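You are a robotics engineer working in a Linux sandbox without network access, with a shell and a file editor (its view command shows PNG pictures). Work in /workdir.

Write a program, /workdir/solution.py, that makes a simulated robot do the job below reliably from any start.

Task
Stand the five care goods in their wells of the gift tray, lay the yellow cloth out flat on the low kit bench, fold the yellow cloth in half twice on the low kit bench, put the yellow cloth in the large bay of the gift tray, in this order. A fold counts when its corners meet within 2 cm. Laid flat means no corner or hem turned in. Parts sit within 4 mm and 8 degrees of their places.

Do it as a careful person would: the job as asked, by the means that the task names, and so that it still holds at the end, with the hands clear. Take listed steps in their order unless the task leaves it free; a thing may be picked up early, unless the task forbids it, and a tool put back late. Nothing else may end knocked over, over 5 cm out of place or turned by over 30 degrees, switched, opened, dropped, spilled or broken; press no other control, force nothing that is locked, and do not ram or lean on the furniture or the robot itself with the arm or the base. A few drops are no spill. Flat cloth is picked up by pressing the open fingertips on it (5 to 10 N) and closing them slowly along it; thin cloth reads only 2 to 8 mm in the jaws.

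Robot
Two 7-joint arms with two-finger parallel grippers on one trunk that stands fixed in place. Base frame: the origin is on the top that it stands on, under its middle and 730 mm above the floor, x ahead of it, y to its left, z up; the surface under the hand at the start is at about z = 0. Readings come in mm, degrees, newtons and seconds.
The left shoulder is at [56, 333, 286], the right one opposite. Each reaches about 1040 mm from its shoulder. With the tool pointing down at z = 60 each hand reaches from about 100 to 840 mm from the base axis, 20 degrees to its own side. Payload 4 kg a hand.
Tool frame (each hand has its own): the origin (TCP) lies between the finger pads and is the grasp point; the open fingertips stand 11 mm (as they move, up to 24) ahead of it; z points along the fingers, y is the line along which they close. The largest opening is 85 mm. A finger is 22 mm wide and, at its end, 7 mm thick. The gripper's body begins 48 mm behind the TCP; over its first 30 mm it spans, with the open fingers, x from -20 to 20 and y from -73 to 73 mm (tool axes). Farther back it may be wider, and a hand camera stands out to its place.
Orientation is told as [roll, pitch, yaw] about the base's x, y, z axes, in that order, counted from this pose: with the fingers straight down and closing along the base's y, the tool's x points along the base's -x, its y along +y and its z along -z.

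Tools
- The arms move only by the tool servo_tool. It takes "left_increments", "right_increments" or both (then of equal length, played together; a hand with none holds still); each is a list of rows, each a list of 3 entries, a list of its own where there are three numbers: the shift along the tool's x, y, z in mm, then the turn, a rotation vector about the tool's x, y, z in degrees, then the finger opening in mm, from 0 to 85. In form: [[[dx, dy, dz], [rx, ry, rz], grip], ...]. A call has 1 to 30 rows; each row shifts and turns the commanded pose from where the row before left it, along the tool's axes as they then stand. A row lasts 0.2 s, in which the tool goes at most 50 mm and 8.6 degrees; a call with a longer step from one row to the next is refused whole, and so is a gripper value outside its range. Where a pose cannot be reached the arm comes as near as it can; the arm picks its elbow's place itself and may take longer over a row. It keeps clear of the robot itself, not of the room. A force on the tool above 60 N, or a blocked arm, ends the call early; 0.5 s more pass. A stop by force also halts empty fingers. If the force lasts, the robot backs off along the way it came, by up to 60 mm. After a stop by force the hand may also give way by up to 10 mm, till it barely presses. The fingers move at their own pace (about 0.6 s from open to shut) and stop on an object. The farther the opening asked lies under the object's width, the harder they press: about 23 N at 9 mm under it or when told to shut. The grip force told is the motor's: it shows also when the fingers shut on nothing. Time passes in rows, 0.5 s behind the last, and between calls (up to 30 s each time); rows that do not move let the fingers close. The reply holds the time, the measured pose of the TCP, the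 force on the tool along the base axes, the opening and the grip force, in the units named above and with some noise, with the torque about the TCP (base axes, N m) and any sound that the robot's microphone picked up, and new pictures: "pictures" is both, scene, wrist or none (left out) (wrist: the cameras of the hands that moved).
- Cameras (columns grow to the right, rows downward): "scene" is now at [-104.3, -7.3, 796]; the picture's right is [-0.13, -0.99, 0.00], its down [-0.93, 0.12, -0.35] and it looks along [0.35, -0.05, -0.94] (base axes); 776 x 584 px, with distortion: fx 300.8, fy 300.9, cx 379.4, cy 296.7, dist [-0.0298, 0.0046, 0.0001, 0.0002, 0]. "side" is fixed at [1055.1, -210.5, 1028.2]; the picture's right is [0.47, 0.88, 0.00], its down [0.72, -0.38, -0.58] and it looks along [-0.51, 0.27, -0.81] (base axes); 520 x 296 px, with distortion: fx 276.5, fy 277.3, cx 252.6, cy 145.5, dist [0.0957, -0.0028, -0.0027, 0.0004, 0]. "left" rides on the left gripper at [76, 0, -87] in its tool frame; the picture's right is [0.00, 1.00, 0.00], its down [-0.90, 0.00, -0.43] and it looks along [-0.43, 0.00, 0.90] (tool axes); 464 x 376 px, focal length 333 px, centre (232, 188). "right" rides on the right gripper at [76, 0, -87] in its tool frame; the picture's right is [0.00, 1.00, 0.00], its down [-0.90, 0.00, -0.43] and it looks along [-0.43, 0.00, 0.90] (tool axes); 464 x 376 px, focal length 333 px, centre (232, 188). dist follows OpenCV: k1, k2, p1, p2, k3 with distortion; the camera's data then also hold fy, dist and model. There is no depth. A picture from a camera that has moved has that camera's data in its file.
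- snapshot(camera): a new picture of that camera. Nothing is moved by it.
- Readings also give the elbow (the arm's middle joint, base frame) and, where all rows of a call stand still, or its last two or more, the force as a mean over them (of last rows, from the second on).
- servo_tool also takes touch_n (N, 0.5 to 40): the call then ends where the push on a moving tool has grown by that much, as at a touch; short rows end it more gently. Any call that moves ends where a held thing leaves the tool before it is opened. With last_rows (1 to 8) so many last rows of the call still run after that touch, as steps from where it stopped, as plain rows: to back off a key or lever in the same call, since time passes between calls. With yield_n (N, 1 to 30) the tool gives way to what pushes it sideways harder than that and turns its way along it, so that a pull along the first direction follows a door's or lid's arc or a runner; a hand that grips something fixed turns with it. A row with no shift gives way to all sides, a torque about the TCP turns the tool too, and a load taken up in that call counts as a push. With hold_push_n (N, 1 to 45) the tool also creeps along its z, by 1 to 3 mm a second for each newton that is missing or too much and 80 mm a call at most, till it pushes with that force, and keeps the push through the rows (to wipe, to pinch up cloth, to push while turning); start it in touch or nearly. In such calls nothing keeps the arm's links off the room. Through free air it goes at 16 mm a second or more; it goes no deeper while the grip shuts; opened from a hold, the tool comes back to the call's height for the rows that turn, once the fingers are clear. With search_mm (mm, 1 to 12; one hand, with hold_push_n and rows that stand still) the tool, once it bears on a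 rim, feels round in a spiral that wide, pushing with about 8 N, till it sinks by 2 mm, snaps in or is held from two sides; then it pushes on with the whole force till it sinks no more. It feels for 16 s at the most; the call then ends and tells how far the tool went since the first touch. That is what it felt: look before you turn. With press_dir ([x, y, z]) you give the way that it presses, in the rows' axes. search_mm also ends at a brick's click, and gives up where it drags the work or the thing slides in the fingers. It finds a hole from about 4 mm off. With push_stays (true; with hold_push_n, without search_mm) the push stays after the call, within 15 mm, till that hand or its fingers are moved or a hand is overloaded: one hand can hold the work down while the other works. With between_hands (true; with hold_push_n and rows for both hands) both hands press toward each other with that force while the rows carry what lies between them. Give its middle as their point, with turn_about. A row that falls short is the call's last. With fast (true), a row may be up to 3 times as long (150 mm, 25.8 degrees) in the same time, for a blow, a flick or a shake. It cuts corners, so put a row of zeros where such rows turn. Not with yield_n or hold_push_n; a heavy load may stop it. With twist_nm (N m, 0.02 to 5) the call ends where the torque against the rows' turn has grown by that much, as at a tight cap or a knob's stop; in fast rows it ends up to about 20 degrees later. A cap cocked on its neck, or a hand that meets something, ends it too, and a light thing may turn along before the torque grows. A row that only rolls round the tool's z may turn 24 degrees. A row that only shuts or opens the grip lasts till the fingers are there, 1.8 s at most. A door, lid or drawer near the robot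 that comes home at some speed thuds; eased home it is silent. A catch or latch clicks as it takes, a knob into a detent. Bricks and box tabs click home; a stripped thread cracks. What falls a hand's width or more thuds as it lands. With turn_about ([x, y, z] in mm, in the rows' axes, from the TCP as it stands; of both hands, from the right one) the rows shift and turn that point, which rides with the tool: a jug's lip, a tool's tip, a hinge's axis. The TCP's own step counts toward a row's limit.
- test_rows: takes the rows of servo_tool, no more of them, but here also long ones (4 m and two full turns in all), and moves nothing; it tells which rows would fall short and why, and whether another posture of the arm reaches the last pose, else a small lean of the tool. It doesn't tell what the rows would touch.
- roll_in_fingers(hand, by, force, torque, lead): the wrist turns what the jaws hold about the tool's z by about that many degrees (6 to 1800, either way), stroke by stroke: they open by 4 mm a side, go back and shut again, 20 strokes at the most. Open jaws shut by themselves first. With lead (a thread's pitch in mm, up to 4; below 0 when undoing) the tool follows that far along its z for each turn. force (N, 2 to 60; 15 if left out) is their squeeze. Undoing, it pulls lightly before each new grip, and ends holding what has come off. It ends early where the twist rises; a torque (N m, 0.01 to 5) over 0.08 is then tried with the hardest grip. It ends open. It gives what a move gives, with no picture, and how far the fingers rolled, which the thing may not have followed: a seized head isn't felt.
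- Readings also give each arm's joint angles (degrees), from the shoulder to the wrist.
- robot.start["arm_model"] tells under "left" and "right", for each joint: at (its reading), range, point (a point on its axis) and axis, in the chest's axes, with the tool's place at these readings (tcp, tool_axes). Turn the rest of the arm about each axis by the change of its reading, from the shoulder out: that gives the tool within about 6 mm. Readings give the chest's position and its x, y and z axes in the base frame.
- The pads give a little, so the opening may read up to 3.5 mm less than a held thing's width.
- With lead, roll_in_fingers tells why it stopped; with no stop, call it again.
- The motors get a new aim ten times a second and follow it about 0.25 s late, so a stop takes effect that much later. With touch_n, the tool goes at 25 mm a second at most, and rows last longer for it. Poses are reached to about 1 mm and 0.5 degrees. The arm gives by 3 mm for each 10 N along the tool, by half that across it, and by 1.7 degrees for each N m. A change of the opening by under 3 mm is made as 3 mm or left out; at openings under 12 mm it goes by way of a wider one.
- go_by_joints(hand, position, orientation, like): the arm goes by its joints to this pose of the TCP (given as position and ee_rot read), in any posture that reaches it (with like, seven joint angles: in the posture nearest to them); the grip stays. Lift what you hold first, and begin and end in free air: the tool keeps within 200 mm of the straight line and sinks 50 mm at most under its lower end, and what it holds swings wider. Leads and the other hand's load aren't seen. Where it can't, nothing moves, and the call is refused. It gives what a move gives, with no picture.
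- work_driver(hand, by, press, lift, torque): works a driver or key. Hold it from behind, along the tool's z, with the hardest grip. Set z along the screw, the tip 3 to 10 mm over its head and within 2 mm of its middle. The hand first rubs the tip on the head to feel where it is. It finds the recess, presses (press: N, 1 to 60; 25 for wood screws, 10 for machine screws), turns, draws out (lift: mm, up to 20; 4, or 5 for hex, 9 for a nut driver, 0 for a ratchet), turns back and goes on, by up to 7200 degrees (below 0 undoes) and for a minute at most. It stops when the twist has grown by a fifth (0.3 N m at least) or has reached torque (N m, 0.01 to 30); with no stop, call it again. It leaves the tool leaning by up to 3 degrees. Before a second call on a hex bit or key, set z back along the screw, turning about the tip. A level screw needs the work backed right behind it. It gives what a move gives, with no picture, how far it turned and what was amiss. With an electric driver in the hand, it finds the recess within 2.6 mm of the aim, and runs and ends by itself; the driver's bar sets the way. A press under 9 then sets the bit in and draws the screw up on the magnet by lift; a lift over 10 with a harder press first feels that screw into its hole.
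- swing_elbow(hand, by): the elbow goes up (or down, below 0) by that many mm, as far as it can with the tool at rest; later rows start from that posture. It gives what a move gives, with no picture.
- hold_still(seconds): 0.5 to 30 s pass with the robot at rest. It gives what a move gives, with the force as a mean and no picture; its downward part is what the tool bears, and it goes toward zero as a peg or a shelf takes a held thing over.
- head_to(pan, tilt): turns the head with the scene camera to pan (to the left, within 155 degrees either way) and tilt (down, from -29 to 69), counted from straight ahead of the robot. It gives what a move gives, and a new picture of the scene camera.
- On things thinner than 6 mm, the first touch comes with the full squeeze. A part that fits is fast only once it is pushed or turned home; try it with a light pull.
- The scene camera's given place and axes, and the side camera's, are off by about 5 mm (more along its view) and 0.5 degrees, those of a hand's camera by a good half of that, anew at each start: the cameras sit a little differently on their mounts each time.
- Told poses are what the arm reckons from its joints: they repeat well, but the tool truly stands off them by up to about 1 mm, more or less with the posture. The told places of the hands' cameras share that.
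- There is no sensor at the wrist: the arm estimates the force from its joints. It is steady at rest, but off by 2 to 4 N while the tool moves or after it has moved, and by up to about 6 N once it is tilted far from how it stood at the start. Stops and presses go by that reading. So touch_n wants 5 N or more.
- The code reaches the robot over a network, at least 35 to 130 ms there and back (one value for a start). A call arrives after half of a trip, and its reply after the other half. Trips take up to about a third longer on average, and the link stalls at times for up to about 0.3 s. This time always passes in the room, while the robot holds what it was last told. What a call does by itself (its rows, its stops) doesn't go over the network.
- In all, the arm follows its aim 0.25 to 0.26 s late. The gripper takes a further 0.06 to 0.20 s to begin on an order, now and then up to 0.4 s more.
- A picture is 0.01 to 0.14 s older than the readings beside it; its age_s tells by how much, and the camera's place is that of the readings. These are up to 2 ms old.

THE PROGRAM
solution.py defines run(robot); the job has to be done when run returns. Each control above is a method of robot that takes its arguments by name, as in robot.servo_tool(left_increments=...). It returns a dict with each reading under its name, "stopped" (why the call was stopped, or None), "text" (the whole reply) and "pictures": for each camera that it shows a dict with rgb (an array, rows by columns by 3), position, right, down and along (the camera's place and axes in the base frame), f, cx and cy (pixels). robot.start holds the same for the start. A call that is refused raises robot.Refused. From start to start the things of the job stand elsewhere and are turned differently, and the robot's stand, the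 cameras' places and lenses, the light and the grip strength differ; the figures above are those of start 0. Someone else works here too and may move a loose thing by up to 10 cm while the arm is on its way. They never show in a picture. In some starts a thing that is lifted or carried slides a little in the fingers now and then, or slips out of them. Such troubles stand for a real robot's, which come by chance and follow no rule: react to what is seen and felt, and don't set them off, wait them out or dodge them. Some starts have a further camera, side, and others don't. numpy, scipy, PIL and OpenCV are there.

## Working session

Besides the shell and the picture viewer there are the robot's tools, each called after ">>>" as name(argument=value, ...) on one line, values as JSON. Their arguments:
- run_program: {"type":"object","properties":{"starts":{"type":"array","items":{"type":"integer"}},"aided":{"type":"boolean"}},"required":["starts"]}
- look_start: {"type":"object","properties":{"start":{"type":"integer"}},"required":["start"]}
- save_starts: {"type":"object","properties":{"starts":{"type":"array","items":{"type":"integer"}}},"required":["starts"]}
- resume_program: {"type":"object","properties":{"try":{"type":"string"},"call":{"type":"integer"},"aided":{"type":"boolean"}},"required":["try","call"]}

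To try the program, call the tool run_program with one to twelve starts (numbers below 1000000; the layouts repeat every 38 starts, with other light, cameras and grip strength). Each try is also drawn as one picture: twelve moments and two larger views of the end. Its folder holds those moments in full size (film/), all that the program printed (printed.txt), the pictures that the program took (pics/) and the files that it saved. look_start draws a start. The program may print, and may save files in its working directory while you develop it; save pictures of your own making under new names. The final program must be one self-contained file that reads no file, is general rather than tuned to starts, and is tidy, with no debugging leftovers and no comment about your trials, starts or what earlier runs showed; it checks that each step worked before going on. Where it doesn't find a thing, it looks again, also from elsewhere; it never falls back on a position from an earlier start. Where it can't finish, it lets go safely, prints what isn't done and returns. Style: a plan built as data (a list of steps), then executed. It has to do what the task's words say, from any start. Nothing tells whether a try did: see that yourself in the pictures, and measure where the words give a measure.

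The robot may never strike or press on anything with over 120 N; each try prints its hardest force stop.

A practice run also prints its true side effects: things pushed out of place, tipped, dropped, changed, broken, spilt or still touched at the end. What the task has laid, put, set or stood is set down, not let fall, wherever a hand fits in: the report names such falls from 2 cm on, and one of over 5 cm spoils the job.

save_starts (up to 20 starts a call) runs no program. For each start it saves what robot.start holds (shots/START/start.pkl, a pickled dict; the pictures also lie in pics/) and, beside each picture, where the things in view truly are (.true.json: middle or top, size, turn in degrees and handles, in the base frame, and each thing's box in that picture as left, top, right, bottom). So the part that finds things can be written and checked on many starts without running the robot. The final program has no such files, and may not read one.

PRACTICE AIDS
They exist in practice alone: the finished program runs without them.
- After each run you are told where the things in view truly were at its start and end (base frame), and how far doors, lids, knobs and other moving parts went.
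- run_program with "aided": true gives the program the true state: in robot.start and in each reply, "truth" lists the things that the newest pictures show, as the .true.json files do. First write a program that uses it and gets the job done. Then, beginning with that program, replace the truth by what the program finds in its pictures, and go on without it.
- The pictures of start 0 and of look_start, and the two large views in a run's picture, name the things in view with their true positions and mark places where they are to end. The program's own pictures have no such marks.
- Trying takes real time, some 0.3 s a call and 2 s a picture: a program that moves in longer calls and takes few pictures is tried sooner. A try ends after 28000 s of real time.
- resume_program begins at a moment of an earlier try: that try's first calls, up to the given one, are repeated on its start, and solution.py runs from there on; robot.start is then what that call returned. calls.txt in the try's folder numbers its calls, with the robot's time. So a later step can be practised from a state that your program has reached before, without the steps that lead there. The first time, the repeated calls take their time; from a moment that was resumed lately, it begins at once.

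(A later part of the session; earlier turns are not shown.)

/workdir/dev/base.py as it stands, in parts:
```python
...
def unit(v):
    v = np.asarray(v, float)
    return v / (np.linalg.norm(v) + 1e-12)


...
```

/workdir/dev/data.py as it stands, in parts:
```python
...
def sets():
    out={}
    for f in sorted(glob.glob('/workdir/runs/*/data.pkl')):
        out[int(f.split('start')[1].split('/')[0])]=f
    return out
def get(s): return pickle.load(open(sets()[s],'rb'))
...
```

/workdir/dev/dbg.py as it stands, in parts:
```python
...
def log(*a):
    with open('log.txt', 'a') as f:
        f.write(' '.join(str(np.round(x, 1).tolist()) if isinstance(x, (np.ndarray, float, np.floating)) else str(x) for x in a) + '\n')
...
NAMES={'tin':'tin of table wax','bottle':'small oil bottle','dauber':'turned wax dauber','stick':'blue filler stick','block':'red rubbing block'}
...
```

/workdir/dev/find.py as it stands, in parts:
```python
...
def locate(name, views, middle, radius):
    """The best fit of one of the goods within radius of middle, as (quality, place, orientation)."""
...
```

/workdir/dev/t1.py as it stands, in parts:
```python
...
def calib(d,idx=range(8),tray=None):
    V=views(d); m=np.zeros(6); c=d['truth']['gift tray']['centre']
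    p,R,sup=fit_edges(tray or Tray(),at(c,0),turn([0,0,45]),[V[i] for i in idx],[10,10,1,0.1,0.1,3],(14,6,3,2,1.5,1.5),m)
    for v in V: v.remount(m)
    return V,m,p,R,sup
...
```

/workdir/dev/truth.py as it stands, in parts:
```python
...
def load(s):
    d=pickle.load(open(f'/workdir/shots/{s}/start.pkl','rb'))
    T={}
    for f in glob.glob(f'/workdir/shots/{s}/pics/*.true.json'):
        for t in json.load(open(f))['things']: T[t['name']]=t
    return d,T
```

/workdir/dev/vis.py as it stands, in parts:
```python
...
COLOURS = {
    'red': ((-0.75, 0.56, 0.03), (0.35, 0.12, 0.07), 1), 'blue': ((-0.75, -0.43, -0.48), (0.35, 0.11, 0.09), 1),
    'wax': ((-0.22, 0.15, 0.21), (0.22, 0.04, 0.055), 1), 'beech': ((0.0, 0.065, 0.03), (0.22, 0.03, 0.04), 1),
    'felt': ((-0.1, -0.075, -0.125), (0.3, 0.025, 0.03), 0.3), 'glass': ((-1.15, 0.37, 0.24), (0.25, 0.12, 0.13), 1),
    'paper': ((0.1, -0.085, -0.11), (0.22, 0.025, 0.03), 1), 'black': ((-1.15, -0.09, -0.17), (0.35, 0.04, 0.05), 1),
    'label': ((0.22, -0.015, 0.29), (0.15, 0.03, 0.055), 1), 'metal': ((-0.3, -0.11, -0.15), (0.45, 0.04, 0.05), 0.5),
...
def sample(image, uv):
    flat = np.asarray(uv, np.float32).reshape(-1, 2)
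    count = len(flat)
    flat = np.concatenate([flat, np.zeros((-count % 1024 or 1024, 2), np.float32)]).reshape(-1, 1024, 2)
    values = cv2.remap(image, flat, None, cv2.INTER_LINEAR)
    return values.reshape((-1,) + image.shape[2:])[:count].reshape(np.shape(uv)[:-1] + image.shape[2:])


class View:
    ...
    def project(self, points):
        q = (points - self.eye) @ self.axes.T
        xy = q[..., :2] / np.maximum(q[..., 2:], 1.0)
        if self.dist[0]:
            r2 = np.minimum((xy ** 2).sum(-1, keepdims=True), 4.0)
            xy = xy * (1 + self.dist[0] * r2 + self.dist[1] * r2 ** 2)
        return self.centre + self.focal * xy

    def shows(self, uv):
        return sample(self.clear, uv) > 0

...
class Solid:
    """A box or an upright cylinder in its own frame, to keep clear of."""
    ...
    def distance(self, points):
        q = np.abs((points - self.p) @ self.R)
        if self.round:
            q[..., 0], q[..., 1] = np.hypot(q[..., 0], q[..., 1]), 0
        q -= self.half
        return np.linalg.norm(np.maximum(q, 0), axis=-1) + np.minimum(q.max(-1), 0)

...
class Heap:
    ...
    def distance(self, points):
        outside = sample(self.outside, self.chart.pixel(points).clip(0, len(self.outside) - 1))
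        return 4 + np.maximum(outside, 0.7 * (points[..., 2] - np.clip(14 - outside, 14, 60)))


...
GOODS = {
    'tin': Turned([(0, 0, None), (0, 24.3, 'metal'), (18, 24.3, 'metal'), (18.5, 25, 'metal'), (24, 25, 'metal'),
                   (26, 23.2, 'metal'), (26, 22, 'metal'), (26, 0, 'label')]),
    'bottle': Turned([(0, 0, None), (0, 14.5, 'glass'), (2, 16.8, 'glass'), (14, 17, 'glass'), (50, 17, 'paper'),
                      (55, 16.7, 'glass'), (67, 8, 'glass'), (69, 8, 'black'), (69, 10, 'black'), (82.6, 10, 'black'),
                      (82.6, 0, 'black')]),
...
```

```bash
cd /workdir; cat dev/goods.py dev/x4.py
```

```text
# ---------------------------------------------------------------- choosing grips

# Heights on each thing's axis at which it is gripped, and how far the fingertips may reach past that point.
GRIPS = {'tin': ((20,), (6, 9)), 'bottle': ((38, 47), (14, 9, 5)), 'dauber': ((42,), (14, 9, 5)),
         'stick': ((29,), (10, 6, 2.5)), 'block': ((20,), (9, 5, 2.5))}
FOUND = 0.24
Move = namedtuple('Move', 'merit name pick opening thickness goal place')


@functools.cache
def hand_balls(opening, held):
    """The hand as balls (x, y, z, radius) in the tool frame, with the fingertips as far ahead as they come."""
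    tip = tip_length(held)
    balls = [[x, side * (opening / 2 + y), tip - 2 - back, 2]
             for back, thick in ((0, 7), (8, 7), (16, 7.5), (26, 12), (38, 17))
             for y in (2, thick - 2) for x in (-9, 0, 9) for side in (1, -1)]
    balls += [[0, side * (opening / 2 + 12), tip - 54, 14] for side in (1, -1)]
    balls += [[0, y, -68, 20] for y in (-53, -27, 0, 27, 53)] + [[-30, 0, -100, 24]]
    balls += [[78, y, -100, 22] for y in (-25, 0, 25)] + [[0, 0, z, 48] for z in range(-125, -330, -40)]
    return np.array(balls)


def clearance(balls, poses, solids):
    """For each pose, the least gap between the balls and the solids or the bench top."""
    p, R = (np.array(part) for part in zip(*poses))
    points = p[:, None] + balls[:, :3] @ R.transpose(0, 2, 1)
    gaps = points[..., 2] + 1.5
    low, high = points.min((0, 1)) - 60, points.max((0, 1)) + 60
    for solid in solids:
        size = np.linalg.norm(solid.half)
        if (solid.p + size > low).all() and (solid.p - size < high).all():
            gaps = np.minimum(gaps, solid.distance(points))
    return (gaps - balls[:, 3]).min(1)


def lean_of(R):
    return math.degrees(math.acos(np.clip(-R[2, 2], -1, 1)))


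def relative(frame_pose, pose):
    return frame_pose[1].T @ (pose[0] - frame_pose[0]), frame_pose[1].T @ pose[1]


def compose(frame_pose, pose):
    return frame_pose[0] + frame_pose[1] @ pose[0], frame_pose[1] @ pose[1]


def raised(pose, by):
    return pose[0] + UP * by, pose[1]


def backed(pose, by):
    return pose[0] - by * pose[1][:, 2], pose[1]


class Bench:
    """What is known of the bench and the things on it, and the looking that keeps it up to date."""

    def __init__(self, arms):
        self.arms, self.mount = arms, np.zeros(6)
        self.top = self.tray = self.board = self.heap = None
        self.goods = {}

    def view(self):
        """The left camera's picture from the last move."""
        return View(self.arms.now['pictures']['left'], self.mount, (*self.arms.pose('left'), self.arms.width('left')))

    def look(self, target, distance, slant, bearings):
        """Pictures of target from several sides; at bearing 0 the camera stands beyond it."""
        views, target = [], np.asarray(target, float)
        azimuth = heading(target - self.arms.shoulder['left'])
        if self.arms.now['left_joint angles'][6] * self.arms.posture('left', target, rpy(0, 0, azimuth + 180 + bearings[0]))[2] < 0:
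            bearings = bearings[::-1]
        for bearing in bearings:
            poses = []
            for less, turned in itertools.product((0, 10, 20, 35), (1, 0.7, 1.3, 0.3)):
                R = rpy(0, 25.5 - slant + less, azimuth + 180 + bearing * turned)
                poses.append((target - R @ (distance * np.array([-0.43, 0, 0.903]) + [76, 0, -87]), R))
            pose = max(poses, key=lambda pose: min(self.arms.ease('left', *pose), 3))
            p, R = self.arms.pose('left')
            self.arms.go({'left': [(at(p, max(p[2], 135)),), (*pose, 85), (None,)]}, pictures='wrist')
            if 'left' in self.arms.now['pictures']:
                views.append(self.view())
        return views

    def solids(self, without=None):
        solids = TRAY.solids(*self.tray) + [s for s in (self.board, self.heap) if s]
        if self.board:
            solids.append(Solid(at(self.board.p, 14), self.board.R, (32, 32, 10)))
        return solids + [Solid(*pose, GOODS[n].size, GOODS[n].round) for n, pose in self.goods.items() if n != without]

    def well(self, name):
        return compose(self.tray, (np.array([Tray.WELLS[name][0], Tray.ROW, Tray.FLOOR + GOODS[name].height / 2]), np.eye(3)))

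    def seated(self, name):
        if name not in self.goods:
            return False
        p, R = relative(self.well(name), self.goods[name])
        return np.linalg.norm(p[:2]) < 3 and -5 < p[2] < 2.5 and R[2, 2] > 0.995

    def survey(self):
        """Finds the bench and the tray, and sets the left camera's mount right by the tray's edges."""
        scene = View(self.arms.robot.start['pictures']['scene'])
        self.arms.go({'right': [(self.arms.shoulder['right'] + [280, 20, -20],)]})
        for pan in (20, -20, 50):
            self.top = find_bench(scene)
            p = find_tray([scene], self.top, self.top.p, 560, 4)[1]
            high = self.look(p, 580, 3, (-80, 80))
            _, p, R = find_tray(high, self.top, p, 60, 2.5)
            views = self.look(p + R @ [0, -85, 20], 275, 20, (-125, -45, 45, 125))
            self.mount[:] = 0
            p, R, support = fit_edges(TRAY, p, R, views + high, (10, 10, 0.7, 0.1, 0.1, 3), (14, 8, 4, 3, 2, 1.5, 1.5), self.mount)
            log('tray', p, heading(R[:, 0]), support, self.mount)
            if support > 0.55:
                self.tray = p, R
                self.board = find_board(high, p, 450, 3)
                self.note_heap(high, p, 520)
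                return True
            self.arms.now = self.arms.robot.head_to(pan=pan, tilt=62)
            scene = View(self.arms.now['pictures']['scene'])
        return False

    def note_heap(self, views, middle, half):
        chart = Chart(middle, half, 12, 3)
        patch = largest_patch((chart.paint(views, lambda v: v.colour('cloth'))[0] > 0.4) & (self.top.inset(chart.points) > -20))
        if patch is not None and cv2.contourArea(patch) * chart.step ** 2 > 4000:
            self.heap = Heap(chart, cv2.fillPoly(np.zeros(chart.points.shape[:2], np.uint8), [patch], 1))

    def follow_tray(self, views):
        """Brings the tray's pose up to date, with what stands in it."""
        inside = {name: relative(self.tray, pose) for name, pose in self.goods.items() if self.seated(name)}
        freedom = (2, 2, 0.01, 0.01, 0.01, 0.6)
        p, R, support = fit_edges(TRAY, *self.tray, views, freedom, (3, 2, 1.5))
        if support < 0.4:
            _, p, R = find_tray(views, self.top, self.tray[0], 140, 2.5)
            p, R, support = fit_edges(TRAY, p + UP * self.tray[0][2], R, views, (5, 5, 0.01, 0.01, 0.01, 3), (8, 4, 3, 2, 1.5))
        log('follow', p - self.tray[0], support)
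        if support >= 0.4:
            self.tray = p, R
            self.goods.update({name: compose(self.tray, pose) for name, pose in inside.items()})
        return support >= 0.4

    def note(self, name, views, middle, radius):
        quality, p, R = locate(name, views, middle, radius)
        log('note', name, radius, round(quality, 2), *err(self, name, p, R))
        if quality < FOUND or self.top.inset(p) < -15:
            return False
        self.goods[name] = p, R
        return True

    def note_wells(self, views):
        """Checks what stands in the wells."""
        self.follow_tray(views)
        for name, shape in GOODS.items():
            if name not in self.goods or np.linalg.norm((self.goods[name][0] - self.well(name)[0])[:2]) < 8:
                quality, p, R = refine(shape, *self.well(name), views, (1, 1, 3, 3, 3, 2), above=Tray.INSERT + 1)
                log('well', name, round(quality, 2), p - self.well(name)[0], lean_of(-R), *err(self, name, p, R))
                if quality >= FOUND:
                    self.goods[name] = p, R
                elif not self.note(name, views, self.well(name)[0], 60):
                    self.goods.pop(name, None)

    def inspect(self, target):
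        """A close look round a place, for all the loose goods near it."""
        views = self.look(at(target, 20), 285, 32, (-115, 0, 115))
        for name in GOODS:
            if name not in self.goods:
                self.note(name, views, target, 160)
            elif not self.seated(name) and np.linalg.norm((self.goods[name][0] - target)[:2]) < 100:
                p = self.goods.pop(name)[0]
                self.note(name, views, p, 15) or self.note(name, views, p, 150)

    def search(self, first=None):
        """Looks over the bench, place by place, until all the goods are found."""
        middle = self.board.p if self.board else self.tray[0]
        places = [middle] + [middle + at(200 * d, 0) for d in circle(6)] + [self.tray[0] + self.tray[1] @ [x, -280, 0] for x in (120, -120)]
        for place in ([] if first is None else [first]) + [p for p in places if self.top.inset(p) > 0]:
            if len(self.goods) == len(GOODS):
                break
            views = self.look(at(place, 15), 430, 24, (-120, -40, 40, 120))
            if place is middle:
                self.board = find_board(views, middle, 200, 2) or self.board
            for name in GOODS:
                if name not in self.goods:
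                    self.note(name, views, place, 250)


class Packer:
    """Stands the goods in their wells with the left hand."""

    def __init__(self, arms, bench):
        self.arms, self.bench = arms, bench
        self.misses = dict.fromkeys(GOODS, 0)

    def holds(self, name):
        """Ways to hold a thing: merit, the tool's pose in the thing's frame, the thickness between the jaws, the side."""
        shape, (p, R) = GOODS[name], self.bench.goods[name]
        slants = (0, 15, 30) if R[2, 2] > 0.85 else (0, 15, 30, 45, 55, 65, 90)
        sides = range(0, 360, 15 if shape.round else 90)
        for height, depth, slant, sign, side in itertools.product(*GRIPS[name], slants, (1, -1), sides):
            L = turn([0, 0, side]) @ turn([0, sign * slant, 0]) @ DOWN
            lean = lean_of(R @ L)
            if lean < 56 and (slant or sign > 0) and (slant < 45 or abs((R @ L)[2, 1]) < 0.3):
                thickness = shape.size[0 if side % 180 else 1]
                merit = 0.2 * depth - 0.05 * slant - 0.04 * lean - 0.002 * max(slant - 45, 0) ** 2 - 6 * abs((R @ L)[2, 1]) * (slant > 30)
                yield merit, (UP * (height - shape.height / 2) + (depth - tip_length(thickness)) * L[:, 2], L), thickness, side

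    def goals(self, name, side):
        """Where a thing may be set down, as (kind, merit, poses): its well, or the free bench for a new grip."""
        shape, bench = GOODS[name], self.bench
        p, R = bench.well(name)
        yield 'well', 14, [(p, R @ turn([0, 0, yaw])) for yaw in range(0, 360, 15 if shape.round else 180)]
        spots = [bench.tray[0] + bench.tray[1] @ [x, y, 0] for y in (-245, -320) for x in (130, 40, -50)]
        spots = [s for s in spots if bench.top.inset(s) > 80 and min(o.distance(at(s, 8)[None])[0] for o in bench.solids(name)) > 75]
        yaws = [turn([0, 0, yaw]) for yaw in range(0, 360, 30)]
        yield 'stand', 6, [(at(s, shape.height / 2), Z) for s in spots for Z in yaws]
        if bench.goods[name][1][2, 2] < 0.5:
            lying = [Z @ turn([0, 90 * way_up, 0]) @ turn([0, 0, -side]) for Z in yaws for way_up in (1, -1)]
            yield 'lay', -3, [(at(s, -(shape.hull @ Q[2]).min()), Q) for s in spots[:2] for Q in lying]

    def best_move(self, name):
        shape, solids = GOODS[name], self.bench.solids(name)
        p, R = self.bench.goods[name]
        if shape.round:
            R = turn([0, 0, heading(R[:, 2])]) @ turn([0, lean_of(-R), 0])
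            self.bench.goods[name] = p, R
        picks = []
        for thickness, holds in itertools.groupby(sorted(self.holds(name), key=lambda h: h[2]), key=lambda h: h[2]):
            holds = [(h, compose((p, R), h[1])) for h in holds]
            holds = [(h, pose, min(self.arms.ease('left', *pose), self.arms.ease('left', *backed(pose, 70)))) for h, pose in holds]
            holds = [hold for hold in holds if hold[2] > 0]
            for play in (11, 7, 4) if holds else ():
                balls = hand_balls(thickness + 2 * play, thickness)
                gaps = np.minimum(*(clearance(balls, [backed(hold[1], by) for hold in holds], solids) for by in (0, 20)))
                picks += [(h[0] + 0.6 * min(gap, 8) + 4 * min(gap - 2, 0) + 0.3 * play + 0.06 * min(ease, 20), h, pose, thickness + 2 * play)
                          for (h, pose, ease), gap in zip(holds, gaps) if gap > -1.5]
        best, tried = None, set()
        for merit, (_, hold, thickness, side), pose, opening in sorted(picks, key=lambda pick: -pick[0]):
            kind = (round(hold[0][2]), round(hold[1][2, 2], 2), round(hold[1][2, 0], 2), 0 if shape.round else side)
            if kind in tried or (best and merit + 18 < best.merit):
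                continue
            tried.add(kind)
            for goal, bonus, targets in self.goals(name, side):
                tools = [compose(target, hold) for target in targets]
                tools = [(tool, min(self.arms.ease('left', *tool), self.arms.ease('left', *raised(tool, 60)))) for tool in tools]
                tools = [(tool, ease) for tool, ease in tools if ease > 0 and lean_of(tool[1]) < (35 if goal == 'well' else 70)]
                gaps = clearance(hand_balls(thickness + 4, thickness), [tool for tool, _ in tools], solids) if tools else []
                for (tool, ease), gap in zip(tools, gaps):
                    worth = merit + bonus + 0.7 * min(gap, 4) + 0.04 * min(ease, 30)
                    if gap > 0.3 and (not best or worth > best.merit):
                        best = Move(worth, name, pose, opening, thickness, goal, tool)
        return best

    def grasp(self, move):
        """Takes hold of the thing, if a last look finds it and its neighbours where they were."""
        arms, bench, shape = self.arms, self.bench, GOODS[move.name]
        hover = backed(move.pick, 70)
        arms.go({'left': [(at(hover[0], max(hover[0][2], 135)), hover[1], 85), hover, (None,)]}, pictures='wrist')
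        if arms.now['stopped']:
            return False
        p, R = bench.goods[move.name]
        quality, q, _ = refine(shape, p, R, [bench.view()], (2, 2, 0.5, 1, 1, 2))
        log('hover', round(quality, 2), q - p)
        if quality < 0.75 * FOUND or np.linalg.norm(q - p) > 3:
            return False
        arms.go({'left': [(None, None, move.opening), (None,), backed(move.pick, 50)]}, step=20)
        stopped = arms.go({'left': [move.pick]}, step=5, touch_n=12)
        if stopped and np.linalg.norm(arms.pose('left')[0] - move.pick[0]) > 2.5:
            show(arms, 'blocked', ['left'])
            return self.withdraw(move.opening)
        arms.go({'left': [(None, None, max(move.thickness - 12, 0)), (None,)]})
        show(arms, 'closed', ['left'])
        return abs(arms.width('left') - move.thickness + 2) < 6 or self.withdraw(move.opening)

    def withdraw(self, opening):
        self.arms.go({'left': [(None, None, opening), (None,)]})
        pose = self.arms.pose('left')
        self.arms.go({'left': [backed(pose, 12), (*backed(pose, 24), opening + 6), backed(pose, 70)]}, step=12)
        return False

    def carry(self, move, held, to):
        """Carries the thing no higher than it has to be to pass over the others."""
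        shape, solids, start = GOODS[move.name], self.bench.solids(move.name), self.arms.pose('left')
        load = held[0] + shape.hull @ held[1].T
        balls = np.vstack([hand_balls(move.thickness, move.thickness), np.column_stack([load, np.zeros(len(load))])])
        for lift in range(20, 200, 12):
            level = max(start[0][2] + lift, to[0][2])
            stops = [(at(start[0], level), start[1]), (at(to[0], level), to[1])]
            p, R, shift, swing, twist, _ = self.arms.legs('left', stops)[1]
            poses = [(p + t * shift, turn(t * swing) @ R @ turn([0, 0, t * twist])) for t in np.linspace(0, 1, 40)]
            if clearance(balls, poses, solids).min() > 11:
                break
        log('carry', lift, twist)
        self.arms.go({'left': [raised(start, 10)]}, step=10)
        if not self.arms.now['stopped']:
            self.arms.go({'left': stops + [to, (None,)]}, step=28, angle=7, pictures='wrist')
        return not self.arms.now['stopped'] and self.arms.width('left') > move.thickness - 8

    def sense_hold(self, move, held):
        """The thing's pose in the fingers, from the picture of the last move."""
        view, tool = self.bench.view(), self.arms.pose('left')
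        view.eye, view.axes = tool[1].T @ (view.eye - tool[0]), view.axes @ tool[1]
        fits = [fit_edges(GOODS[move.name], held[0] + [0, 0, z], held[1], [view], (3, 0.3, 3, 0.5, 4, 0.5), (reach, 4, 3, 2, 1.5), above=-999)
                for z, reach in ((0, 4), (0, 12), (6, 12))]
        p, R, support = max(fits, key=lambda fit: fit[2] - 0.01 * np.linalg.norm(fit[0] - held[0]))
        t = truth(self.arms, NAMES[move.name])
        log('held', round(support, 2), p - held[0], turn_of(R @ held[1].T), 'true', relative(tool, (np.array(t['centre']), np.eye(3)))[0] - held[0] if t else '', t['tilt'] if t else '')
        return (p, R) if support > 0.35 else held

    def set_down(self, move, held, target):
        """Lowers the thing onto its place, feeling for the well where it meets the rim."""
        arms = self.arms
        R = target[1] @ held[1].T
        tool = target[0] - R @ held[0], R
        arms.go({'left': [raised(tool, 16), (None,)]}, step=10)
        arms.go({'left': [raised(tool, 13), (None,)]}, step=10)
        arms.go({'left': [raised(tool, -6)]}, step=2.5, touch_n=6)
        show(arms, 'down', ['left']); log('  over', arms.pose('left')[0] - tool[0])
        if move.goal == 'well' and arms.pose('left')[0][2] - tool[0][2] > 2.5:
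            still = [[[0, 0, 0], [0, 0, 0], arms.grip['left']]] * 3
            arms.play({'left': still}, hold_push_n=10, search_mm=4, press_dir=(-R[2]).tolist())
            log('  search', arms.pose('left')[0] - tool[0], arms.now['text'][:300])
        return arms.pose('left')[0][2] - tool[0][2] < 4

    def shift(self, move):
        """Takes one thing to its well or to a place for a new grip."""
        arms, bench, name = self.arms, self.bench, move.name
        log('MOVE', name, move.goal, round(move.merit, 1), move.pick[0], 'lean', round(lean_of(move.pick[1])), round(lean_of(move.place[1])), move.opening)
        if not self.grasp(move):
            return False
        p, R = bench.goods.pop(name)
        planned = relative(move.pick, (p, R))
        held = relative(arms.pose('left'), (p, R))
        held = held[0] * [1, 0, 1], planned[1]
        target = compose(move.place, planned)
        on_tray = relative(bench.tray, target)
        if not self.carry(move, held, raised(move.place, 32)):
            show(arms, 'lost', ['left'])
            return self.withdraw(85)
        if move.goal == 'well':
            bench.follow_tray([bench.view()])
            target = compose(bench.tray, on_tray)
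        landed = self.set_down(move, self.sense_hold(move, held), target)
        self.withdraw(move.thickness + 4)
        bench.goods[name] = target
        return landed

    def fill_wells(self):
        bench, last = self.bench, None
        for _ in range(22):
            bench.search(last)
            waiting = [name for name in bench.goods if not bench.seated(name)]
            moves = [move for move in map(self.best_move, waiting) if move]
            if not moves:
                break
            name = max(moves, key=lambda move: move.merit - 5 * self.misses[move.name]).name
            last = bench.goods[name][0]
            bench.inspect(last)
            move = name in bench.goods and self.best_move(name)
            if not move or not self.shift(move):
                self.misses[name] += 1
            last = self.arms.pose('left')[0]
            if move and move.goal == 'well':
                bench.note_wells(bench.look(bench.well('dauber')[0], 260, 30, (-100, 60)))
        return all(bench.seated(name) for name in GOODS)
def run(robot):
    arms=Arms(robot); bench=Bench(arms)
    ok=bench.survey() and Packer(arms,bench).fill_wells()
    print(ok); log('DONE',ok,arms.now['clock'])
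```

```bash
cd /workdir; ls runs/015_start25 | head; head -c 1500 runs/015_start25/calls.txt; echo; cat dev/xlib.py dev/x2.py; cat dev/rv.py dev/data.py dev/t6.py dev/t9.py dev/t1.py dev/last.sh
```

```text
calls.txt
film
film.png
log.txt
pics
printed.txt
solution.py
1 4.4 s servo_tool
2 8.4 s servo_tool
3 13.4 s servo_tool
4 16.4 s servo_tool
5 19.3 s servo_tool
6 22.5 s servo_tool
7 25.4 s servo_tool
8 28.3 s servo_tool
9 31.3 s servo_tool
10 34.2 s servo_tool
11 37.2 s servo_tool
12 44.1 s servo_tool
13 47.9 s servo_tool
14 51.6 s servo_tool
15 56.0 s servo_tool
16 58.0 s servo_tool
17 60.6 s servo_tool
18 61.7 s servo_tool
19 62.5 s servo_tool
20 69.0 s servo_tool
21 70.0 s servo_tool
22 71.2 s servo_tool
23 72.1 s servo_tool
24 74.2 s servo_tool
25 75.8 s servo_tool
26 77.7 s servo_tool
27 79.5 s servo_tool
28 84.4 s servo_tool
29 89.8 s servo_tool
30 93.5 s servo_tool
31 97.3 s servo_tool
32 102.8 s servo_tool
33 104.7 s servo_tool
34 107.2 s servo_tool
35 109.0 s servo_tool
36 109.9 s servo_tool
37 114.2 s servo_tool
38 115.4 s servo_tool
39 116.3 s servo_tool
40 118.6 s servo_tool
41 119.7 s servo_tool
42 121.5 s servo_tool
43 123.3 s servo_tool
44 128.3 s servo_tool
45 131.9 s servo_tool
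46 135.7 s servo_tool
47 139.4 s servo_tool
48 144.9 s servo_tool
49 146.6 s servo_tool
50 149.3 s servo_tool
51 150.6 s servo_tool
52 151.4 s servo_tool
53 157.2 s servo_tool
54 158.4 s servo_tool
55 159.3 s servo_tool
56 161.2 s servo_tool
57 178.4 s servo_tool
58 180.0 s servo_tool
59 181.7 s servo_tool
60 183.5 s servo_tool
61 188.4 s servo_tool
62 193.5 s servo_tool
63 197.3 s servo_tool
64 201.1 s servo_tool
65 206.9 s servo_tool
66 208.6 s servo_tool
67 211.1 s servo_tool
68 212.5 s servo_tool
69 213.2 s servo_tool
70 219.8 s servo_tool
71

def hand_yaw(b, h, p, close_dir):
    y = heading(close_dir) - 90
    return min((y, y + 180), key=lambda a: abs(abs(b.posture(h, p, rpy(0, 0, a))[2]) - 70))
def pinch(b, spots, width=44, z0=45, push=7, n=2, pics=None):
    b.go({h: [(at(xy, z0 + 70), rpy(0, 0, yaw), width), (at(xy, z0),)] for h, (xy, yaw) in spots.items()})
    for h, (xy, yaw) in spots.items():
        b.go({h: [(at(xy, 10), rpy(0, 0, yaw))]}, step=5, touch_n=6); show(b, 'touch', [h])
    rows = [[[0,0,0],[0,0,0], width * (1 - (i + 1) / n)] for i in range(n)]
    b.play({h: rows for h in spots}, hold_push_n=push, pictures=pics); show(b, 'pinched', spots)
def corners(b): return np.array(truth(b)['own_corners'])
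def bis(C,i):
    return unit(unit(C[(i+1)%4,:2]-C[i,:2])+unit(C[(i-1)%4,:2]-C[i,:2]))
def look(b, c=(420,0)):
    p,_=b.pose('left'); q,_=b.pose('right')
    b.go({'left':[(at(p,max(p[2],110)),),([380,330,250],)],'right':[(at(q,max(q[2],110)),),([c[0],c[1]+30,330],rpy(0,20,90),85)]},pictures='wrist'); log('LOOK',oc(b))
def tilt(d, ang):
    "lean so that the hand's body moves toward d"
    return turn(ang*np.array([-d[1],d[0],0.0]))
def arc(b, ends, height, z_end, tilts=0, n=8, **k):
    paths={}
    for h,e in ends.items():
        p,R=b.pose(h); d=unit(e-p[:2]); tip=p+24*R[:,2]; st=[]
        for i in range(1,n+1):
            t=i/n; s=(1-math.cos(math.pi*t))/2*0.5+t*0.5
            Q=tilt(d,tilts*t)@R
            q=at(tip[:2]+s*(e-tip[:2]), tip[2]+(z_end-tip[2])*t+height*math.sin(math.pi*t))
            st.append((q-24*Q[:,2],Q))
        paths[h]=st
    b.go(paths,step=22,**k)
def pair(b, pts, gap, yaws0, **k):
    "pts: (centre xy, heading of left-from-right line, z, tilt toward drag dir vector or None)"
    paths={}
    for h,s in zip(HANDS,(1,-1)):
        st=[]
        for c,a,z,t in pts:
            R=rpy(0,0,a+yaws0[h])
            if t is not None and np.linalg.norm(t)>0: R=tilt(unit(t),np.linalg.norm(t))@R
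            st.append((at(np.array(c)+s*gap/2*way(a),z)-24*R[:,2],R))
        paths[h]=st
    b.go(paths,**k)
def solo(b,h,pts,yaw,**k):
    st=[]
    for c,z,t in pts:
        R=rpy(0,0,yaw)
        if t is not None and np.linalg.norm(t)>0: R=tilt(unit(t),np.linalg.norm(t))@R
        st.append((at(c,z)-24*R[:,2],R))
    b.go({h:st},**k)
def pinchR(b, spots, width=44, z0=40, push=7, n=2, pics=None):
    "spots: hand -> (tip xy, R)"
    tcp=lambda xy,z,R: at(xy,z)-23*R[:,2]
    b.go({h: [(tcp(xy,z0+60,R), R, width), (tcp(xy,z0-20,R),)] for h, (xy, R) in spots.items()})
    for h, (xy, R) in spots.items():
        b.go({h: [(tcp(xy,-12,R), R)]}, step=5, touch_n=6); show(b, 'touch', [h])
    rows = [[[0,0,0],[0,0,0], width * (1 - (i + 1) / n)] for i in range(n)]
    b.play({h: rows for h in spots}, hold_push_n=push, pictures=pics); show(b, 'pinched', spots)
def pair2(b, pts, gap, yaws0, splay, **k):
    paths={}
    for h,s in zip(HANDS,(1,-1)):
        st=[]
        for c,a,z,t in pts:
            R=tilt(s*way(a),splay)@rpy(0,0,a+yaws0[h])
            if t is not None and np.linalg.norm(t)>0: R=tilt(unit(t),np.linalg.norm(t))@R
            st.append((at(np.array(c)+s*gap/2*way(a),z)-24*R[:,2],R))
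        paths[h]=st
    b.go(paths,**k)

def run(robot):
    b = Arms(robot); b.grip={'left':85,'right':85}
    C=corners(b); k=C[:,:2].mean(0); a=100; d=way(a-90); n=way(a); s=k+d*30+n*60
    pinchR(b,{'left':(s,rpy(0,0,a-180))},width=44,push=9,pics='wrist')
    solo(b,'left',[(s+d*15,60,None),(s+d*70,200,None)],a-180,step=20); show(b,'up',['left']); log(oc(b))
    b.go({'right':[([430,-220,170],rpy(0,-50,90))]},pictures='both')
    bay=np.array([297,396.]); e=way(45); yaw=a-180+(45-(a+90)); o=bay+way(-45)*-10*-1*-1
    solo(b,'left',[(bay-e*70,200,None)],yaw,step=25); show(b,'over',['left']); log(oc(b))
    solo(b,'left',[(bay+e*s,z,e*t) for s,z,t in [(-70,150,0),(-40,120,0),(30,45,0),(52,18,0)]],yaw,step=20,pictures='wrist'); show(b,'down',['left']); log(oc(b))
    b.play({'left':[[[0,0,0],[0,0,0],30]]}); show(b,'opened',['left'])
    b.go({h:[(b.pose(h)[0]-60*b.pose(h)[1][:,2],)] for h in ['left']})
    b.go({'left':[([330,360,220],rpy(0,10,-225),85)]},pictures='wrist'); log(oc(b))
import sys,json,glob,pickle; sys.path.insert(0,'/workdir/dev')
from mont import mont
exec(''.join(open('/workdir/dev/'+f).read() for f in ('base.py','vis.py','find.py')))
np.set_printoptions(precision=2,suppress=True,linewidth=170)
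PAL=dict(red=(0,0,255),blue=(255,0,0),wax=(0,140,255),beech=(255,0,255),felt=(255,255,0),glass=(0,60,120),paper=(255,255,255),black=(0,0,0),label=(0,255,255),metal=(180,255,180),cloth=(0,170,170),rim=(80,110,200),bench=(130,130,130),bay=(150,150,150),board=(140,110,90),insert=(70,50,70),floor=(50,50,50),other=(0,200,0))
def paint(v): return (np.einsum('khw,kc->hwc',v.colours,np.array([PAL[k] for k in COLOURS],float))*(v.clear[...,None]*.7+.3)).astype('u1')
def bgr(v): return np.ascontiguousarray(v.rgb[...,::-1]).astype('u1')
def pics(run,cam='left'): return sorted(glob.glob(f'/workdir/runs/{run}/pics/*_{cam}.png'))
def loadview(f,mount=None,width=85):
    j=json.load(open(f[:-4]+'.json')); j=j.get('camera',j) if isinstance(j.get('camera'),dict) else j
    pic=dict(j); pic['rgb']=cv2.imread(f)[...,::-1]
    A=np.array([j['right'],j['down'],j['along']]); C=np.array([[0,1,0],[-0.903,0,-0.43],[-0.43,0,0.903]])
    R=Rotation.from_matrix(A.T@C).as_matrix(); p=np.array(j['position'])-R@[76,0,-87]
    v=View(pic,mount,(p,R,width)); v.tool=(p,R); return v
import pickle,glob,numpy as np,cv2,sys
sys.path.insert(0,'/workdir/dev')
from mont import mont
NAMES={'tin':'tin of table wax','bottle':'small oil bottle','dauber':'turned wax dauber','stick':'blue filler stick','block':'red rubbing block'}
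def sets():
    out={}
    for f in sorted(glob.glob('/workdir/runs/*/data.pkl')):
        out[int(f.split('start')[1].split('/')[0])]=f
    return out
def get(s): return pickle.load(open(sets()[s],'rb'))
def proj(pic,P):
    P=np.asarray(P,float)-pic['position']; z=P@pic['along']
    return np.stack([pic['cx']+pic['f']*(P@pic['right'])/z,pic['cy']+pic['f']*(P@pic['down'])/z],-1),z
def crop(pic,c,mm,size=200):
    uv,z=proj(pic,c); r=pic['f']*mm/z; k=size/(2*r)
    M=np.array([[k,0,size/2-k*uv[0]],[0,k,size/2-k*uv[1]]])
    return cv2.warpAffine(np.ascontiguousarray(pic['rgb'][...,::-1]),M,(size,size),flags=cv2.INTER_CUBIC),M
from t1 import *
import time
def one(s):
    d=get(s); V,m,tp,tR,_=calib(d); out=[]; t0=time.process_time()
    for k,sh in GOODS.items():
        t=d['truth'][NAMES[k]]; q,p,R=locate(k,V[:4],tp[:2]+[135,210],260)
        if p is None: out.append(f'{k} NONE'); continue
        e=p-t['centre']; tl=math.degrees(math.acos(R[2,2])); bad=np.abs(e).max()>2 or abs(tl-t['tilt'])>5
        out.append(f"{k[:3]} q{q:.2f} {np.abs(e).max():.1f} {tl:.0f}/{t['tilt']}"+(f' az{heading(R[:,2]):.0f}' if k=='block' and t['tilt']>60 else '')+(f' BAD{e.round()}' if bad else ''))
    return f'{s} '+' | '.join(out)+f' {time.process_time()-t0:.0f}s'
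if __name__=='__main__':
    from multiprocessing import Pool
    for l in Pool(2).map(one,[int(a) for a in sys.argv[1:]] or list(sets())): print(l)
import sys; sys.path.insert(0,'/workdir/dev')
from truth import load
exec(open('/workdir/solution.py').read())
import time
def log(*a): pass
class Rb: pass
def one(s):
    d,T=load(s); rb=Rb(); rb.start=d; arms=Arms(rb); b=Bench(arms); v=View(d['pictures']['scene']); b.top=find_bench(v)
    q,p,R=find_tray([v],b.top,b.top.p,560,4); c=np.array([322,371.]) if s not in (6,18,20,31,34) else np.array([286,336.])
    out=f'{s} {np.abs(p[:2]-c).max():.0f}'
    b.tray=at(c,0),turn([0,0,45]); t=T.get('care goods board')
    if t: b.board=Solid(at(t['centre'],4.5),turn([0,0,t['yaw']]),(170,200,9))
    b.note_heap([v],c,520)
    poses=pickle.load(open('/workdir/dev/poses.pkl','rb'))
    for k in GOODS:
        t=T.get(NAMES[k])
        if (s,k) in poses and k!='block': b.goods[k]=poses[s,k]
        elif t: b.goods[k]=np.array(t['centre']),turn([0,0,t['yaw']])@turn([0,t['tilt'],0] if k=='block' else [t['tilt'],0,0])
    P=Packer(arms,b); t0=time.time()
    for k in b.goods:
        m=P.best_move(k); out+=f' |{k[:3]} '+(f'{m.goal} {m.merit:.0f} {lean_of(m.pick[1]):.0f}/{lean_of(m.place[1]):.0f}' if m else 'NONE')
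    return out+f' {time.time()-t0:.1f}s'
import pickle
from multiprocessing import Pool
for l in Pool(2).map(one,range(38)): print(l)
import sys; sys.path.insert(0,'/workdir/dev')
from data import *
exec(open('/workdir/dev/base.py').read()+open('/workdir/dev/vis.py').read()+open('/workdir/dev/find.py').read())
np.set_printoptions(precision=2,suppress=True,linewidth=170)
def views(d,mount=None): return [View(v['pic'],mount,(np.array(v['pos']),rpy(*v['rot']),85)) for v in d['views']]
def calib(d,idx=range(8),tray=None):
    V=views(d); m=np.zeros(6); c=d['truth']['gift tray']['centre']
    p,R,sup=fit_edges(tray or Tray(),at(c,0),turn([0,0,45]),[V[i] for i in idx],[10,10,1,0.1,0.1,3],(14,6,3,2,1.5,1.5),m)
    for v in V: v.remount(m)
    return V,m,p,R,sup
if __name__=='__main__':
  res=[]
  for s in sets():
    d=get(s); V,m,p,R,sup=calib(d); _,m2,p2,R2,_=calib(d,range(4,8))
    print(s,m,p-at(d['truth']['gift tray']['centre'],0),turn_of(R),round(sup,2),'|',p2-p)
    T=Tray()
    for v in V[4:8]:
        pts,tan=T.outline((v.eye-p)@R); P=p+pts@R.T; uv=v.project(P); n3=np.column_stack([T.walls[:,2:4],0*pts[:,0]])
        al=v.project(P+0.1*tan@R.T)-uv; n=al[:,::-1]*[1,-1]; n/=np.linalg.norm(n,axis=1,keepdims=True)
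        k=((v.project(P+n3@R.T)-uv)*n).sum(1); sh,st=v.edges(uv,n,2); ok=v.shows(uv)&(st>0.05)
        e=(v.eye-p)@R-pts; slope=(e[:,:2]*T.walls[:,2:4]).sum(1)/e[:,2]
        res.append(np.column_stack([T.walls,pts[:,2],sh/k,slope])[ok])
  r=np.vstack(res)
  for name,(x,*size) in Tray.WELLS.items():
    k=(abs(r[:,0]-x)<size[0]+.1)&(abs(r[:,1]+101)<size[-1]+.1); q=r[k]; top=q[:,6]>10
    A=np.column_stack([q[:,2],q[:,3],-np.ones(len(q)),-q[:,8]*top,-q[:,8]*~top]); w=np.ones(len(q))
    for i in range(5): c=np.linalg.lstsq(A*w[:,None],q[:,7]*w,rcond=None)[0]; w=1/(1+((q[:,7]-A@c)/.4)**2)
    print(name,'dx dy dr dztop dzfoot',c,np.median(abs(q[:,7]-A@c)))
  for nm,k in (('outer a',abs(r[:,0])==105),('outer b',r[:,1]==-143),('inner a',abs(r[:,0])==98),('inner b',r[:,1]==-136),('split',(r[:,1]==-66)&(r[:,3]==1))):
    for z in np.unique(r[k,6]): q=r[k&(r[:,6]==z)]; print(nm,z,len(q),np.median(q[:,7]).round(2),np.median(q[:,8]).round(2))
  im=np.ascontiguousarray(V[8].rgb[...,::-1]).astype('u1'); im[V[8].clear==0]//=2; im[V[8].clear==0,2]+=90; cv2.imwrite('/workdir/dev/a.png',im)
#!/bin/bash
# last.sh npics cols scale
cd /workdir; r=$(ls -d runs/* | tail -1); date; echo $r; cut -c1-170 $r/log.txt | grep -v ^touch; tail -1 $r/calls.txt; python3 dev/mont.py dev/a.png ${2:-5} ${3:-0.8} $(ls $r/pics/*_{left,right}.png | sed 's/.*pics.//' | sort | sed "s#^#$r/pics/#" | tail -${1:-10})
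```

```bash
cd /workdir; cut -c1-190 runs/015_start25/log.txt | head -90
```

```text
tray [322.0, 371.0, -0.1] 45.1 0.9 [0.0, -0.0, 2.6, -0.0, 0.0, 0.1]
note tin 250 0.4 [474.9, 505.2, 22.6] 0 err [-0.1, 0.2, 0.6] 0
note bottle 250 0.5 [467.9, 621.4, 50.4] 0 err [-0.1, 0.4, -0.6] 0
note dauber 250 0.4 [342.9, 610.6, 35.2] 0 err [-0.1, -0.4, -0.8] 0
note stick 250 0.7 [390.7, 476.9, 20.0] 52 err [0.7, -0.1, -0.0] 52
note block 250 0.8 [391.1, 687.3, 21.0] 11 err [0.1, 0.3, 1.0] 12
note bottle 15 0.5 [467.6, 621.0, 50.9] 0 err [-0.4, 0.0, -0.1] 0
MOVE bottle well 29.5 [467.6, 621.0, 65.7] lean 0 0 56.0
hover 0.6 [-0.0, 0.2, 0.1]
closed t62/108 |l [466, 620, 65] [0, 0, -125] F[0, -1, 1] w34.0 g24 
carry 44 190.3
follow [-0.0, 0.2, 0.0] 0.6
held 0.6 [0.3, -0.1, 0.1] [0.0, -0.4, 0.0] true [0.2, -0.6, 0.6] 0
down t74/133 |l [407, 314, 62] [0, 0, 45] F[-1, 0, 1] w34.0 g24 stopped in row 8 (left hand): the force on the tool changed 
  over [-0.3, -0.0, -1.3]
follow [-0.3, -0.3, -0.0] 0.8
well bottle 0.4 [-0.3, 0.3, -0.8] 0.5 [405.7, 312.7, 48.4] 0 err [-0.3, -0.3, 0.4] 0
note dauber 15 0.4 [342.9, 610.5, 36.0] 0 err [-0.1, -0.5, 0.0] 0
note block 15 0.7 [391.1, 687.1, 20.4] 11 err [0.1, 0.1, 0.4] 12
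MOVE dauber well 29.3 [342.9, 610.5, 61.0] lean 0 0 52.0
hover 0.5 [0.2, -0.1, 0.1]
closed t109/187 |l [343, 610, 62] [0, 0, -99] F[0, 1, 0] w25.5 g14 
carry 92 20.9
follow [0.1, 0.5, -0.0] 0.6
held 0.5 [0.4, -0.1, -1.5] [-0.0, -0.9, -0.0] true [-0.4, -0.2, 0.2] 1
down t119/207 |l [379, 284, 59] [0, 1, -120] F[-2, -1, 0] w25.5 g14 stopped in row 8 (left hand): the force on the tool changed 
  over [0.9, 0.2, -0.2]
follow [0.0, -0.4, -0.0] 0.7
well bottle 0.4 [-0.5, 0.3, -1.1] 0.9 [405.6, 312.8, 48.1] 1 err [-0.4, -0.2, 0.1] 0
well dauber 0.2 [0.5, 0.1, -1.2] 0.2 [379.1, 285.0, 33.2] 0 err [0.1, 0.0, 0.2] 0
note tin 15 0.4 [474.6, 505.2, 22.9] 0 err [-0.4, 0.2, 0.9] 0
note stick 15 0.6 [390.5, 477.0, 20.8] 53 err [0.5, 0.0, 0.8] 52
MOVE tin well 26.4 [474.6, 505.2, 41.9] lean 0 0 72.0
hover 0.4 [0.1, 0.1, 0.2]
closed t151/257 |l [475, 505, 41] [0, 0, 174] F[-2, 1, 0] w49.6 g24 
carry 92 129.1
follow [-0.0, -0.1, 0.0] 0.5
held 0.5 [0.3, -0.1, -1.3] [-0.1, 0.0, 0.0] true [0.0, -0.5, 0.6] 0
down t161/278 |l [440, 348, 41] [0, 0, 45] F[-2, 0, 0] w49.6 g24 stopped in row 7 (left hand): the force on the tool changed 
  over [-0.4, 0.4, 2.8]
  search [-2.1, -0.5, 1.3] clock: 178.4
left_position: [438.5, 346.9, 39.1]
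left_ee_rot: [-0.4, 0.2, 43.6]
left_wrist_force: [-0.3, -5.7, 8.5]
left_mean force: [-1.15, 0.16, 7.16]
left_wrist_torque: [0.1, 0.08, 0.04]
left_gripper_width: 49.6
left_grip_force: 23.4
left_joint angles: [128.9, -76.5, 92.3, 120.8, 79.4, 80.8, 67.8
follow [0.7, 0.1, -0.0] 0.7
well tin 0.3 [0.1, 1.2, 0.8] 0.8 [441.0, 346.5, 21.7] 1 err [-0.0, 0.5, 2.7] 0
well bottle 0.4 [-0.3, 0.4, -1.4] 0.9 [405.6, 311.6, 47.8] 1 err [-0.4, 0.6, -0.2] 0
well dauber 0.4 [0.5, 0.2, -1.4] 0.3 [378.6, 284.2, 33.0] 0 err [0.6, 0.2, -0.0] 0
note block 15 0.7 [390.9, 686.7, 20.5] 14 err [-0.1, -0.3, 0.5] 12
MOVE block well 25.4 [388.4, 689.8, 37.0] lean 14 0 72.0
hover 0.8 [-0.3, -0.0, -0.1]
closed t212/372 |l [389, 690, 37] [10, -9, -100] F[-1, 1, 0] w50.3 g24 
carry 80 216.7
follow [0.2, 0.3, 0.0] 0.5
held 0.9 [1.1, 0.1, -1.6] [0.1, 1.9, -0.1] true [0.2, 0.2, 0.0] 2
down t226/405 |l [338, 245, 41] [0, -2, 44] F[-1, 0, 1] w50.3 g24 stopped in row 6 (left hand): the force on the tool changed 
  over [-0.2, -0.3, 3.2]
  search [1.6, 0.7, 1.9] clock: 242.8
left_position: [339.5, 245.7, 39.9]
left_ee_rot: [-1.4, -1.7, 44.0]
left_wrist_force: [-1.4, 2.5, 4.9]
left_mean force: [-1.33, 0.42, 7.23]
left_wrist_torque: [0.03, -0.13, -0.13]
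left_gripper_width: 50.3
left_grip_force: 23.7
left_joint angles: [147.0, -60.0, 102.9, 138.4, 80.0, 60.4, 
follow [2.3, -0.8, -0.0] 0.7
well tin 0.3 [-0.1, 1.3, 1.1] 0.9 [443.5, 347.0, 22.0] 1 err [0.5, 0.0, 3.0] 0
well bottle 0.4 [-0.4, 0.4, -1.2] 0.8 [408.5, 311.8, 48.0] 1 err [-0.5, -0.2, 0.0] 0
well dauber 0.4 [0.4, 0.1, -0.9] 0.3 [381.6, 284.1, 33.5] 0 err [-0.4, 0.1, 0.5] 0
well block 0.7 [-0.4, 0.8, -1.1] 0.5 [340.2, 244.8, 21.8] 1 err [0.2, -0.2, 0.8] 0
note stick 15 0.6 [391.3, 476.5, 21.5] 48 err [0.3, 0.5, 0.5] 47
MOVE stick stand 9.2 [387.7, 473.2, 42.9] lean 3 45 38.2
hover 0.4 [0.1, 0.1, 0.1]
closed t273/500 |l [388, 473, 44] [0, -3, 43] F[-1, -1, 0] w15.5 g24 
carry 20 -196.5
held 0.9 [0.0, -0.0, -0.6] [0.0, 1.3, 0.0] true [0.9, -0.4, 0.2] 2
down t286/524 |l [636, 226, 42] [0, 44, -120] F[-3, 1, 2] w15.5 g24 stopped in row 10 (left hand): the force on the tool changed
  over [-0.1, 2.0, 0.5]
note stick 15 0.6 [642.9, 237.3, 24.0] 0 err [-0.1, 0.3, 0.0] 0
MOVE stick well 28.2 [642.9, 237.3, 43.2] lean 0 0 38.2
hover 0.6 [-0.0, 0.3, 0.1]
closed t308/557 |l [643, 237, 43] [0, 0, 127] F[-1, 0, 0] w15.5 g23 
carry 80 82.3
follow [0.3, 0.3, 0.0] 0.6
```

```bash
cd /workdir/dev; export OMP_NUM_THREADS=1 OPENBLAS_NUM_THREADS=1
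cat > t11.py <<'EOF'
from t1 import *
import pickle
out=[]
def one(s):
    d=get(s); V,m,tp,tR,_=calib(d); res=[]
    poses={}
    for k,sh in GOODS.items():
        q,p,R=locate(k,V[:4],tp[:2]+[135,210],260)
        if p is not None and np.abs(p-d['truth'][NAMES[k]]['centre']).max()<3: poses[k]=(p,R)
    for i,v in enumerate(V):
        raw=cv2.GaussianBlur(v.rgb,(0,0),0.9); col=v.colours
        ben=raw[(col[list(COLOURS).index('bench')]>0.7)&(v.clear>0)]
        if len(ben)<3000: continue
        rng=np.random.default_rng(0); S={'bench':ben[rng.choice(len(ben),300)]}
        for c in ('cloth','rim','bay','board','insert','floor'):
            mk=cv2.erode(((col[list(COLOURS).index(c)]>0.4)&(v.clear>0)).astype('u1'),np.ones((5,5)))>0
            if mk.sum()>500: S[c]=raw[mk][rng.choice(mk.sum(),100)]
        for k,(p,R) in poses.items():
            pts,n,cs=GOODS[k].skin; P=p+pts@R.T; uv=v.project(P); ok=v.shows(uv)&((n@R.T)@unit(v.eye-p)>0.5)
            for o,(po,Ro) in poses.items():
                if o!=k:
                    rays=P[:,None]+np.arange(3,120,4)[:,None]*unit(v.eye-p)
                    ok&=Solid(po,Ro,GOODS[o].size,GOODS[o].round).distance(rays).min(1)>3
            if k=='dauber': ok&=(pts[:,2]>5)|(pts[:,2]<-10)
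            for c in set(cs[ok]): S[list(COLOURS)[c]]=sample(raw,uv[ok&(cs==c)])
        res.append((s,i,S))
    return res
from multiprocessing import Pool
R=sum(Pool(2).map(one,list(sets())),[])
pickle.dump(R,open('/workdir/dev/cols.pkl','wb'))
EOF
python3 t11.py
cat > t12.py <<'EOF'
import pickle,numpy as np
np.set_printoptions(precision=3,suppress=True,linewidth=170)
R=pickle.load(open('cols.pkl','rb'))
def tint(v,k,n,o):
    c=np.log(v+o)+k*(v/255)**n; return np.stack([c[...,1],c[...,0]-c[...,1],c[...,1]-c[...,2]],-1)
for k,n,o in ((0,4,4),(0.14,4,4),(0.3,4,4),(0.3,8,4),(0.6,4,4),(0.6,2,4),(1.2,2,4),(0.3,4,20)):
    C={}
    for s,i,S in R:
        b=np.median(tint(S['bench'],k,n,o),0)
        for c,v in S.items(): C.setdefault(c,[]).append(tint(v,k,n,o)-b)
    print(k,n,o); st={}
    for c,v in C.items():
        v=np.vstack(v); m=np.median(v,0); st[c]=m,(np.percentile(v,90,0)-np.percentile(v,10,0))/2.56
    print('  ',' '.join(f"{c} {st[c][0][1:]}±{st[c][1][1:]}" for c in ('bench','beech','label','wax')), 'sep', st['beech'][0][1]/np.hypot(st['beech'][1][1],st['bench'][1][1]))
print(np.array([np.median(S['bench'],0) for s,i,S in R if i in (0,9)]).round())
EOF
python3 t12.py
```

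```text
0 4 4
   bench [0. 0.]±[0.017 0.016] beech [0.054 0.028]±[0.034 0.028] label [-0.014  0.284]±[0.029 0.095] wax [0.144 0.186]±[0.04  0.076] sep 1.441629
0.14 4 4
   bench [0. 0.]±[0.014 0.014] beech [0.067 0.031]±[0.026 0.021] label [0.004 0.317]±[0.034 0.093] wax [0.154 0.185]±[0.037 0.076] sep 2.2350893
0.3 4 4
   bench [0. 0.]±[0.015 0.015] beech [0.081 0.037]±[0.026 0.02 ] label [0.019 0.35 ]±[0.043 0.096] wax [0.164 0.182]±[0.041 0.076] sep 2.6925433
0.3 8 4
   bench [0. 0.]±[0.016 0.015] beech [0.077 0.032]±[0.027 0.023] label [0.03  0.319]±[0.055 0.09 ] wax [0.152 0.181]±[0.038 0.075] sep 2.4606438
0.6 4 4
   bench [0. 0.]±[0.027 0.025] beech [0.104 0.045]±[0.04 0.03] label [0.046 0.404]±[0.067 0.108] wax [0.175 0.177]±[0.065 0.08 ] sep 2.1383104
0.6 2 4
   bench [0. 0.]±[0.018 0.021] beech [0.096 0.046]±[0.034 0.023] label [0.014 0.427]±[0.051 0.116] wax [0.2   0.204]±[0.053 0.089] sep 2.4845085
1.2 2 4
   bench [0. 0.]±[0.032 0.04 ] beech [0.136 0.061]±[0.051 0.043] label [0.037 0.563]±[0.077 0.148] wax [0.248 0.207]±[0.085 0.112] sep 2.27693
0.3 4 20
   bench [0. 0.]±[0.016 0.016] beech [0.077 0.035]±[0.025 0.018] label [0.021 0.322]±[0.043 0.086] wax [0.148 0.153]±[0.042 0.068] sep 2.5828438
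[[153. 132. 105.]
 [166. 142. 113.]
 [167. 141. 107.]
 [175. 148. 113.]
 [152. 137. 115.]
 [174. 156. 130.]
 [171. 148. 111.]
 [175. 150. 112.]
 [191. 147. 112.]
 [185. 142. 107.]
 [188. 160. 125.]
 [227. 198. 156.]
 [185. 160. 127.]
 [206. 181. 143.]
 [190. 162. 130.]
 [199. 171. 139.]
 [165. 148. 118.]
 [174. 157. 126.]
 [160. 139. 113.]
 [155. 134. 109.]
 [178. 151. 117.]
 [184. 156. 121.]]
```

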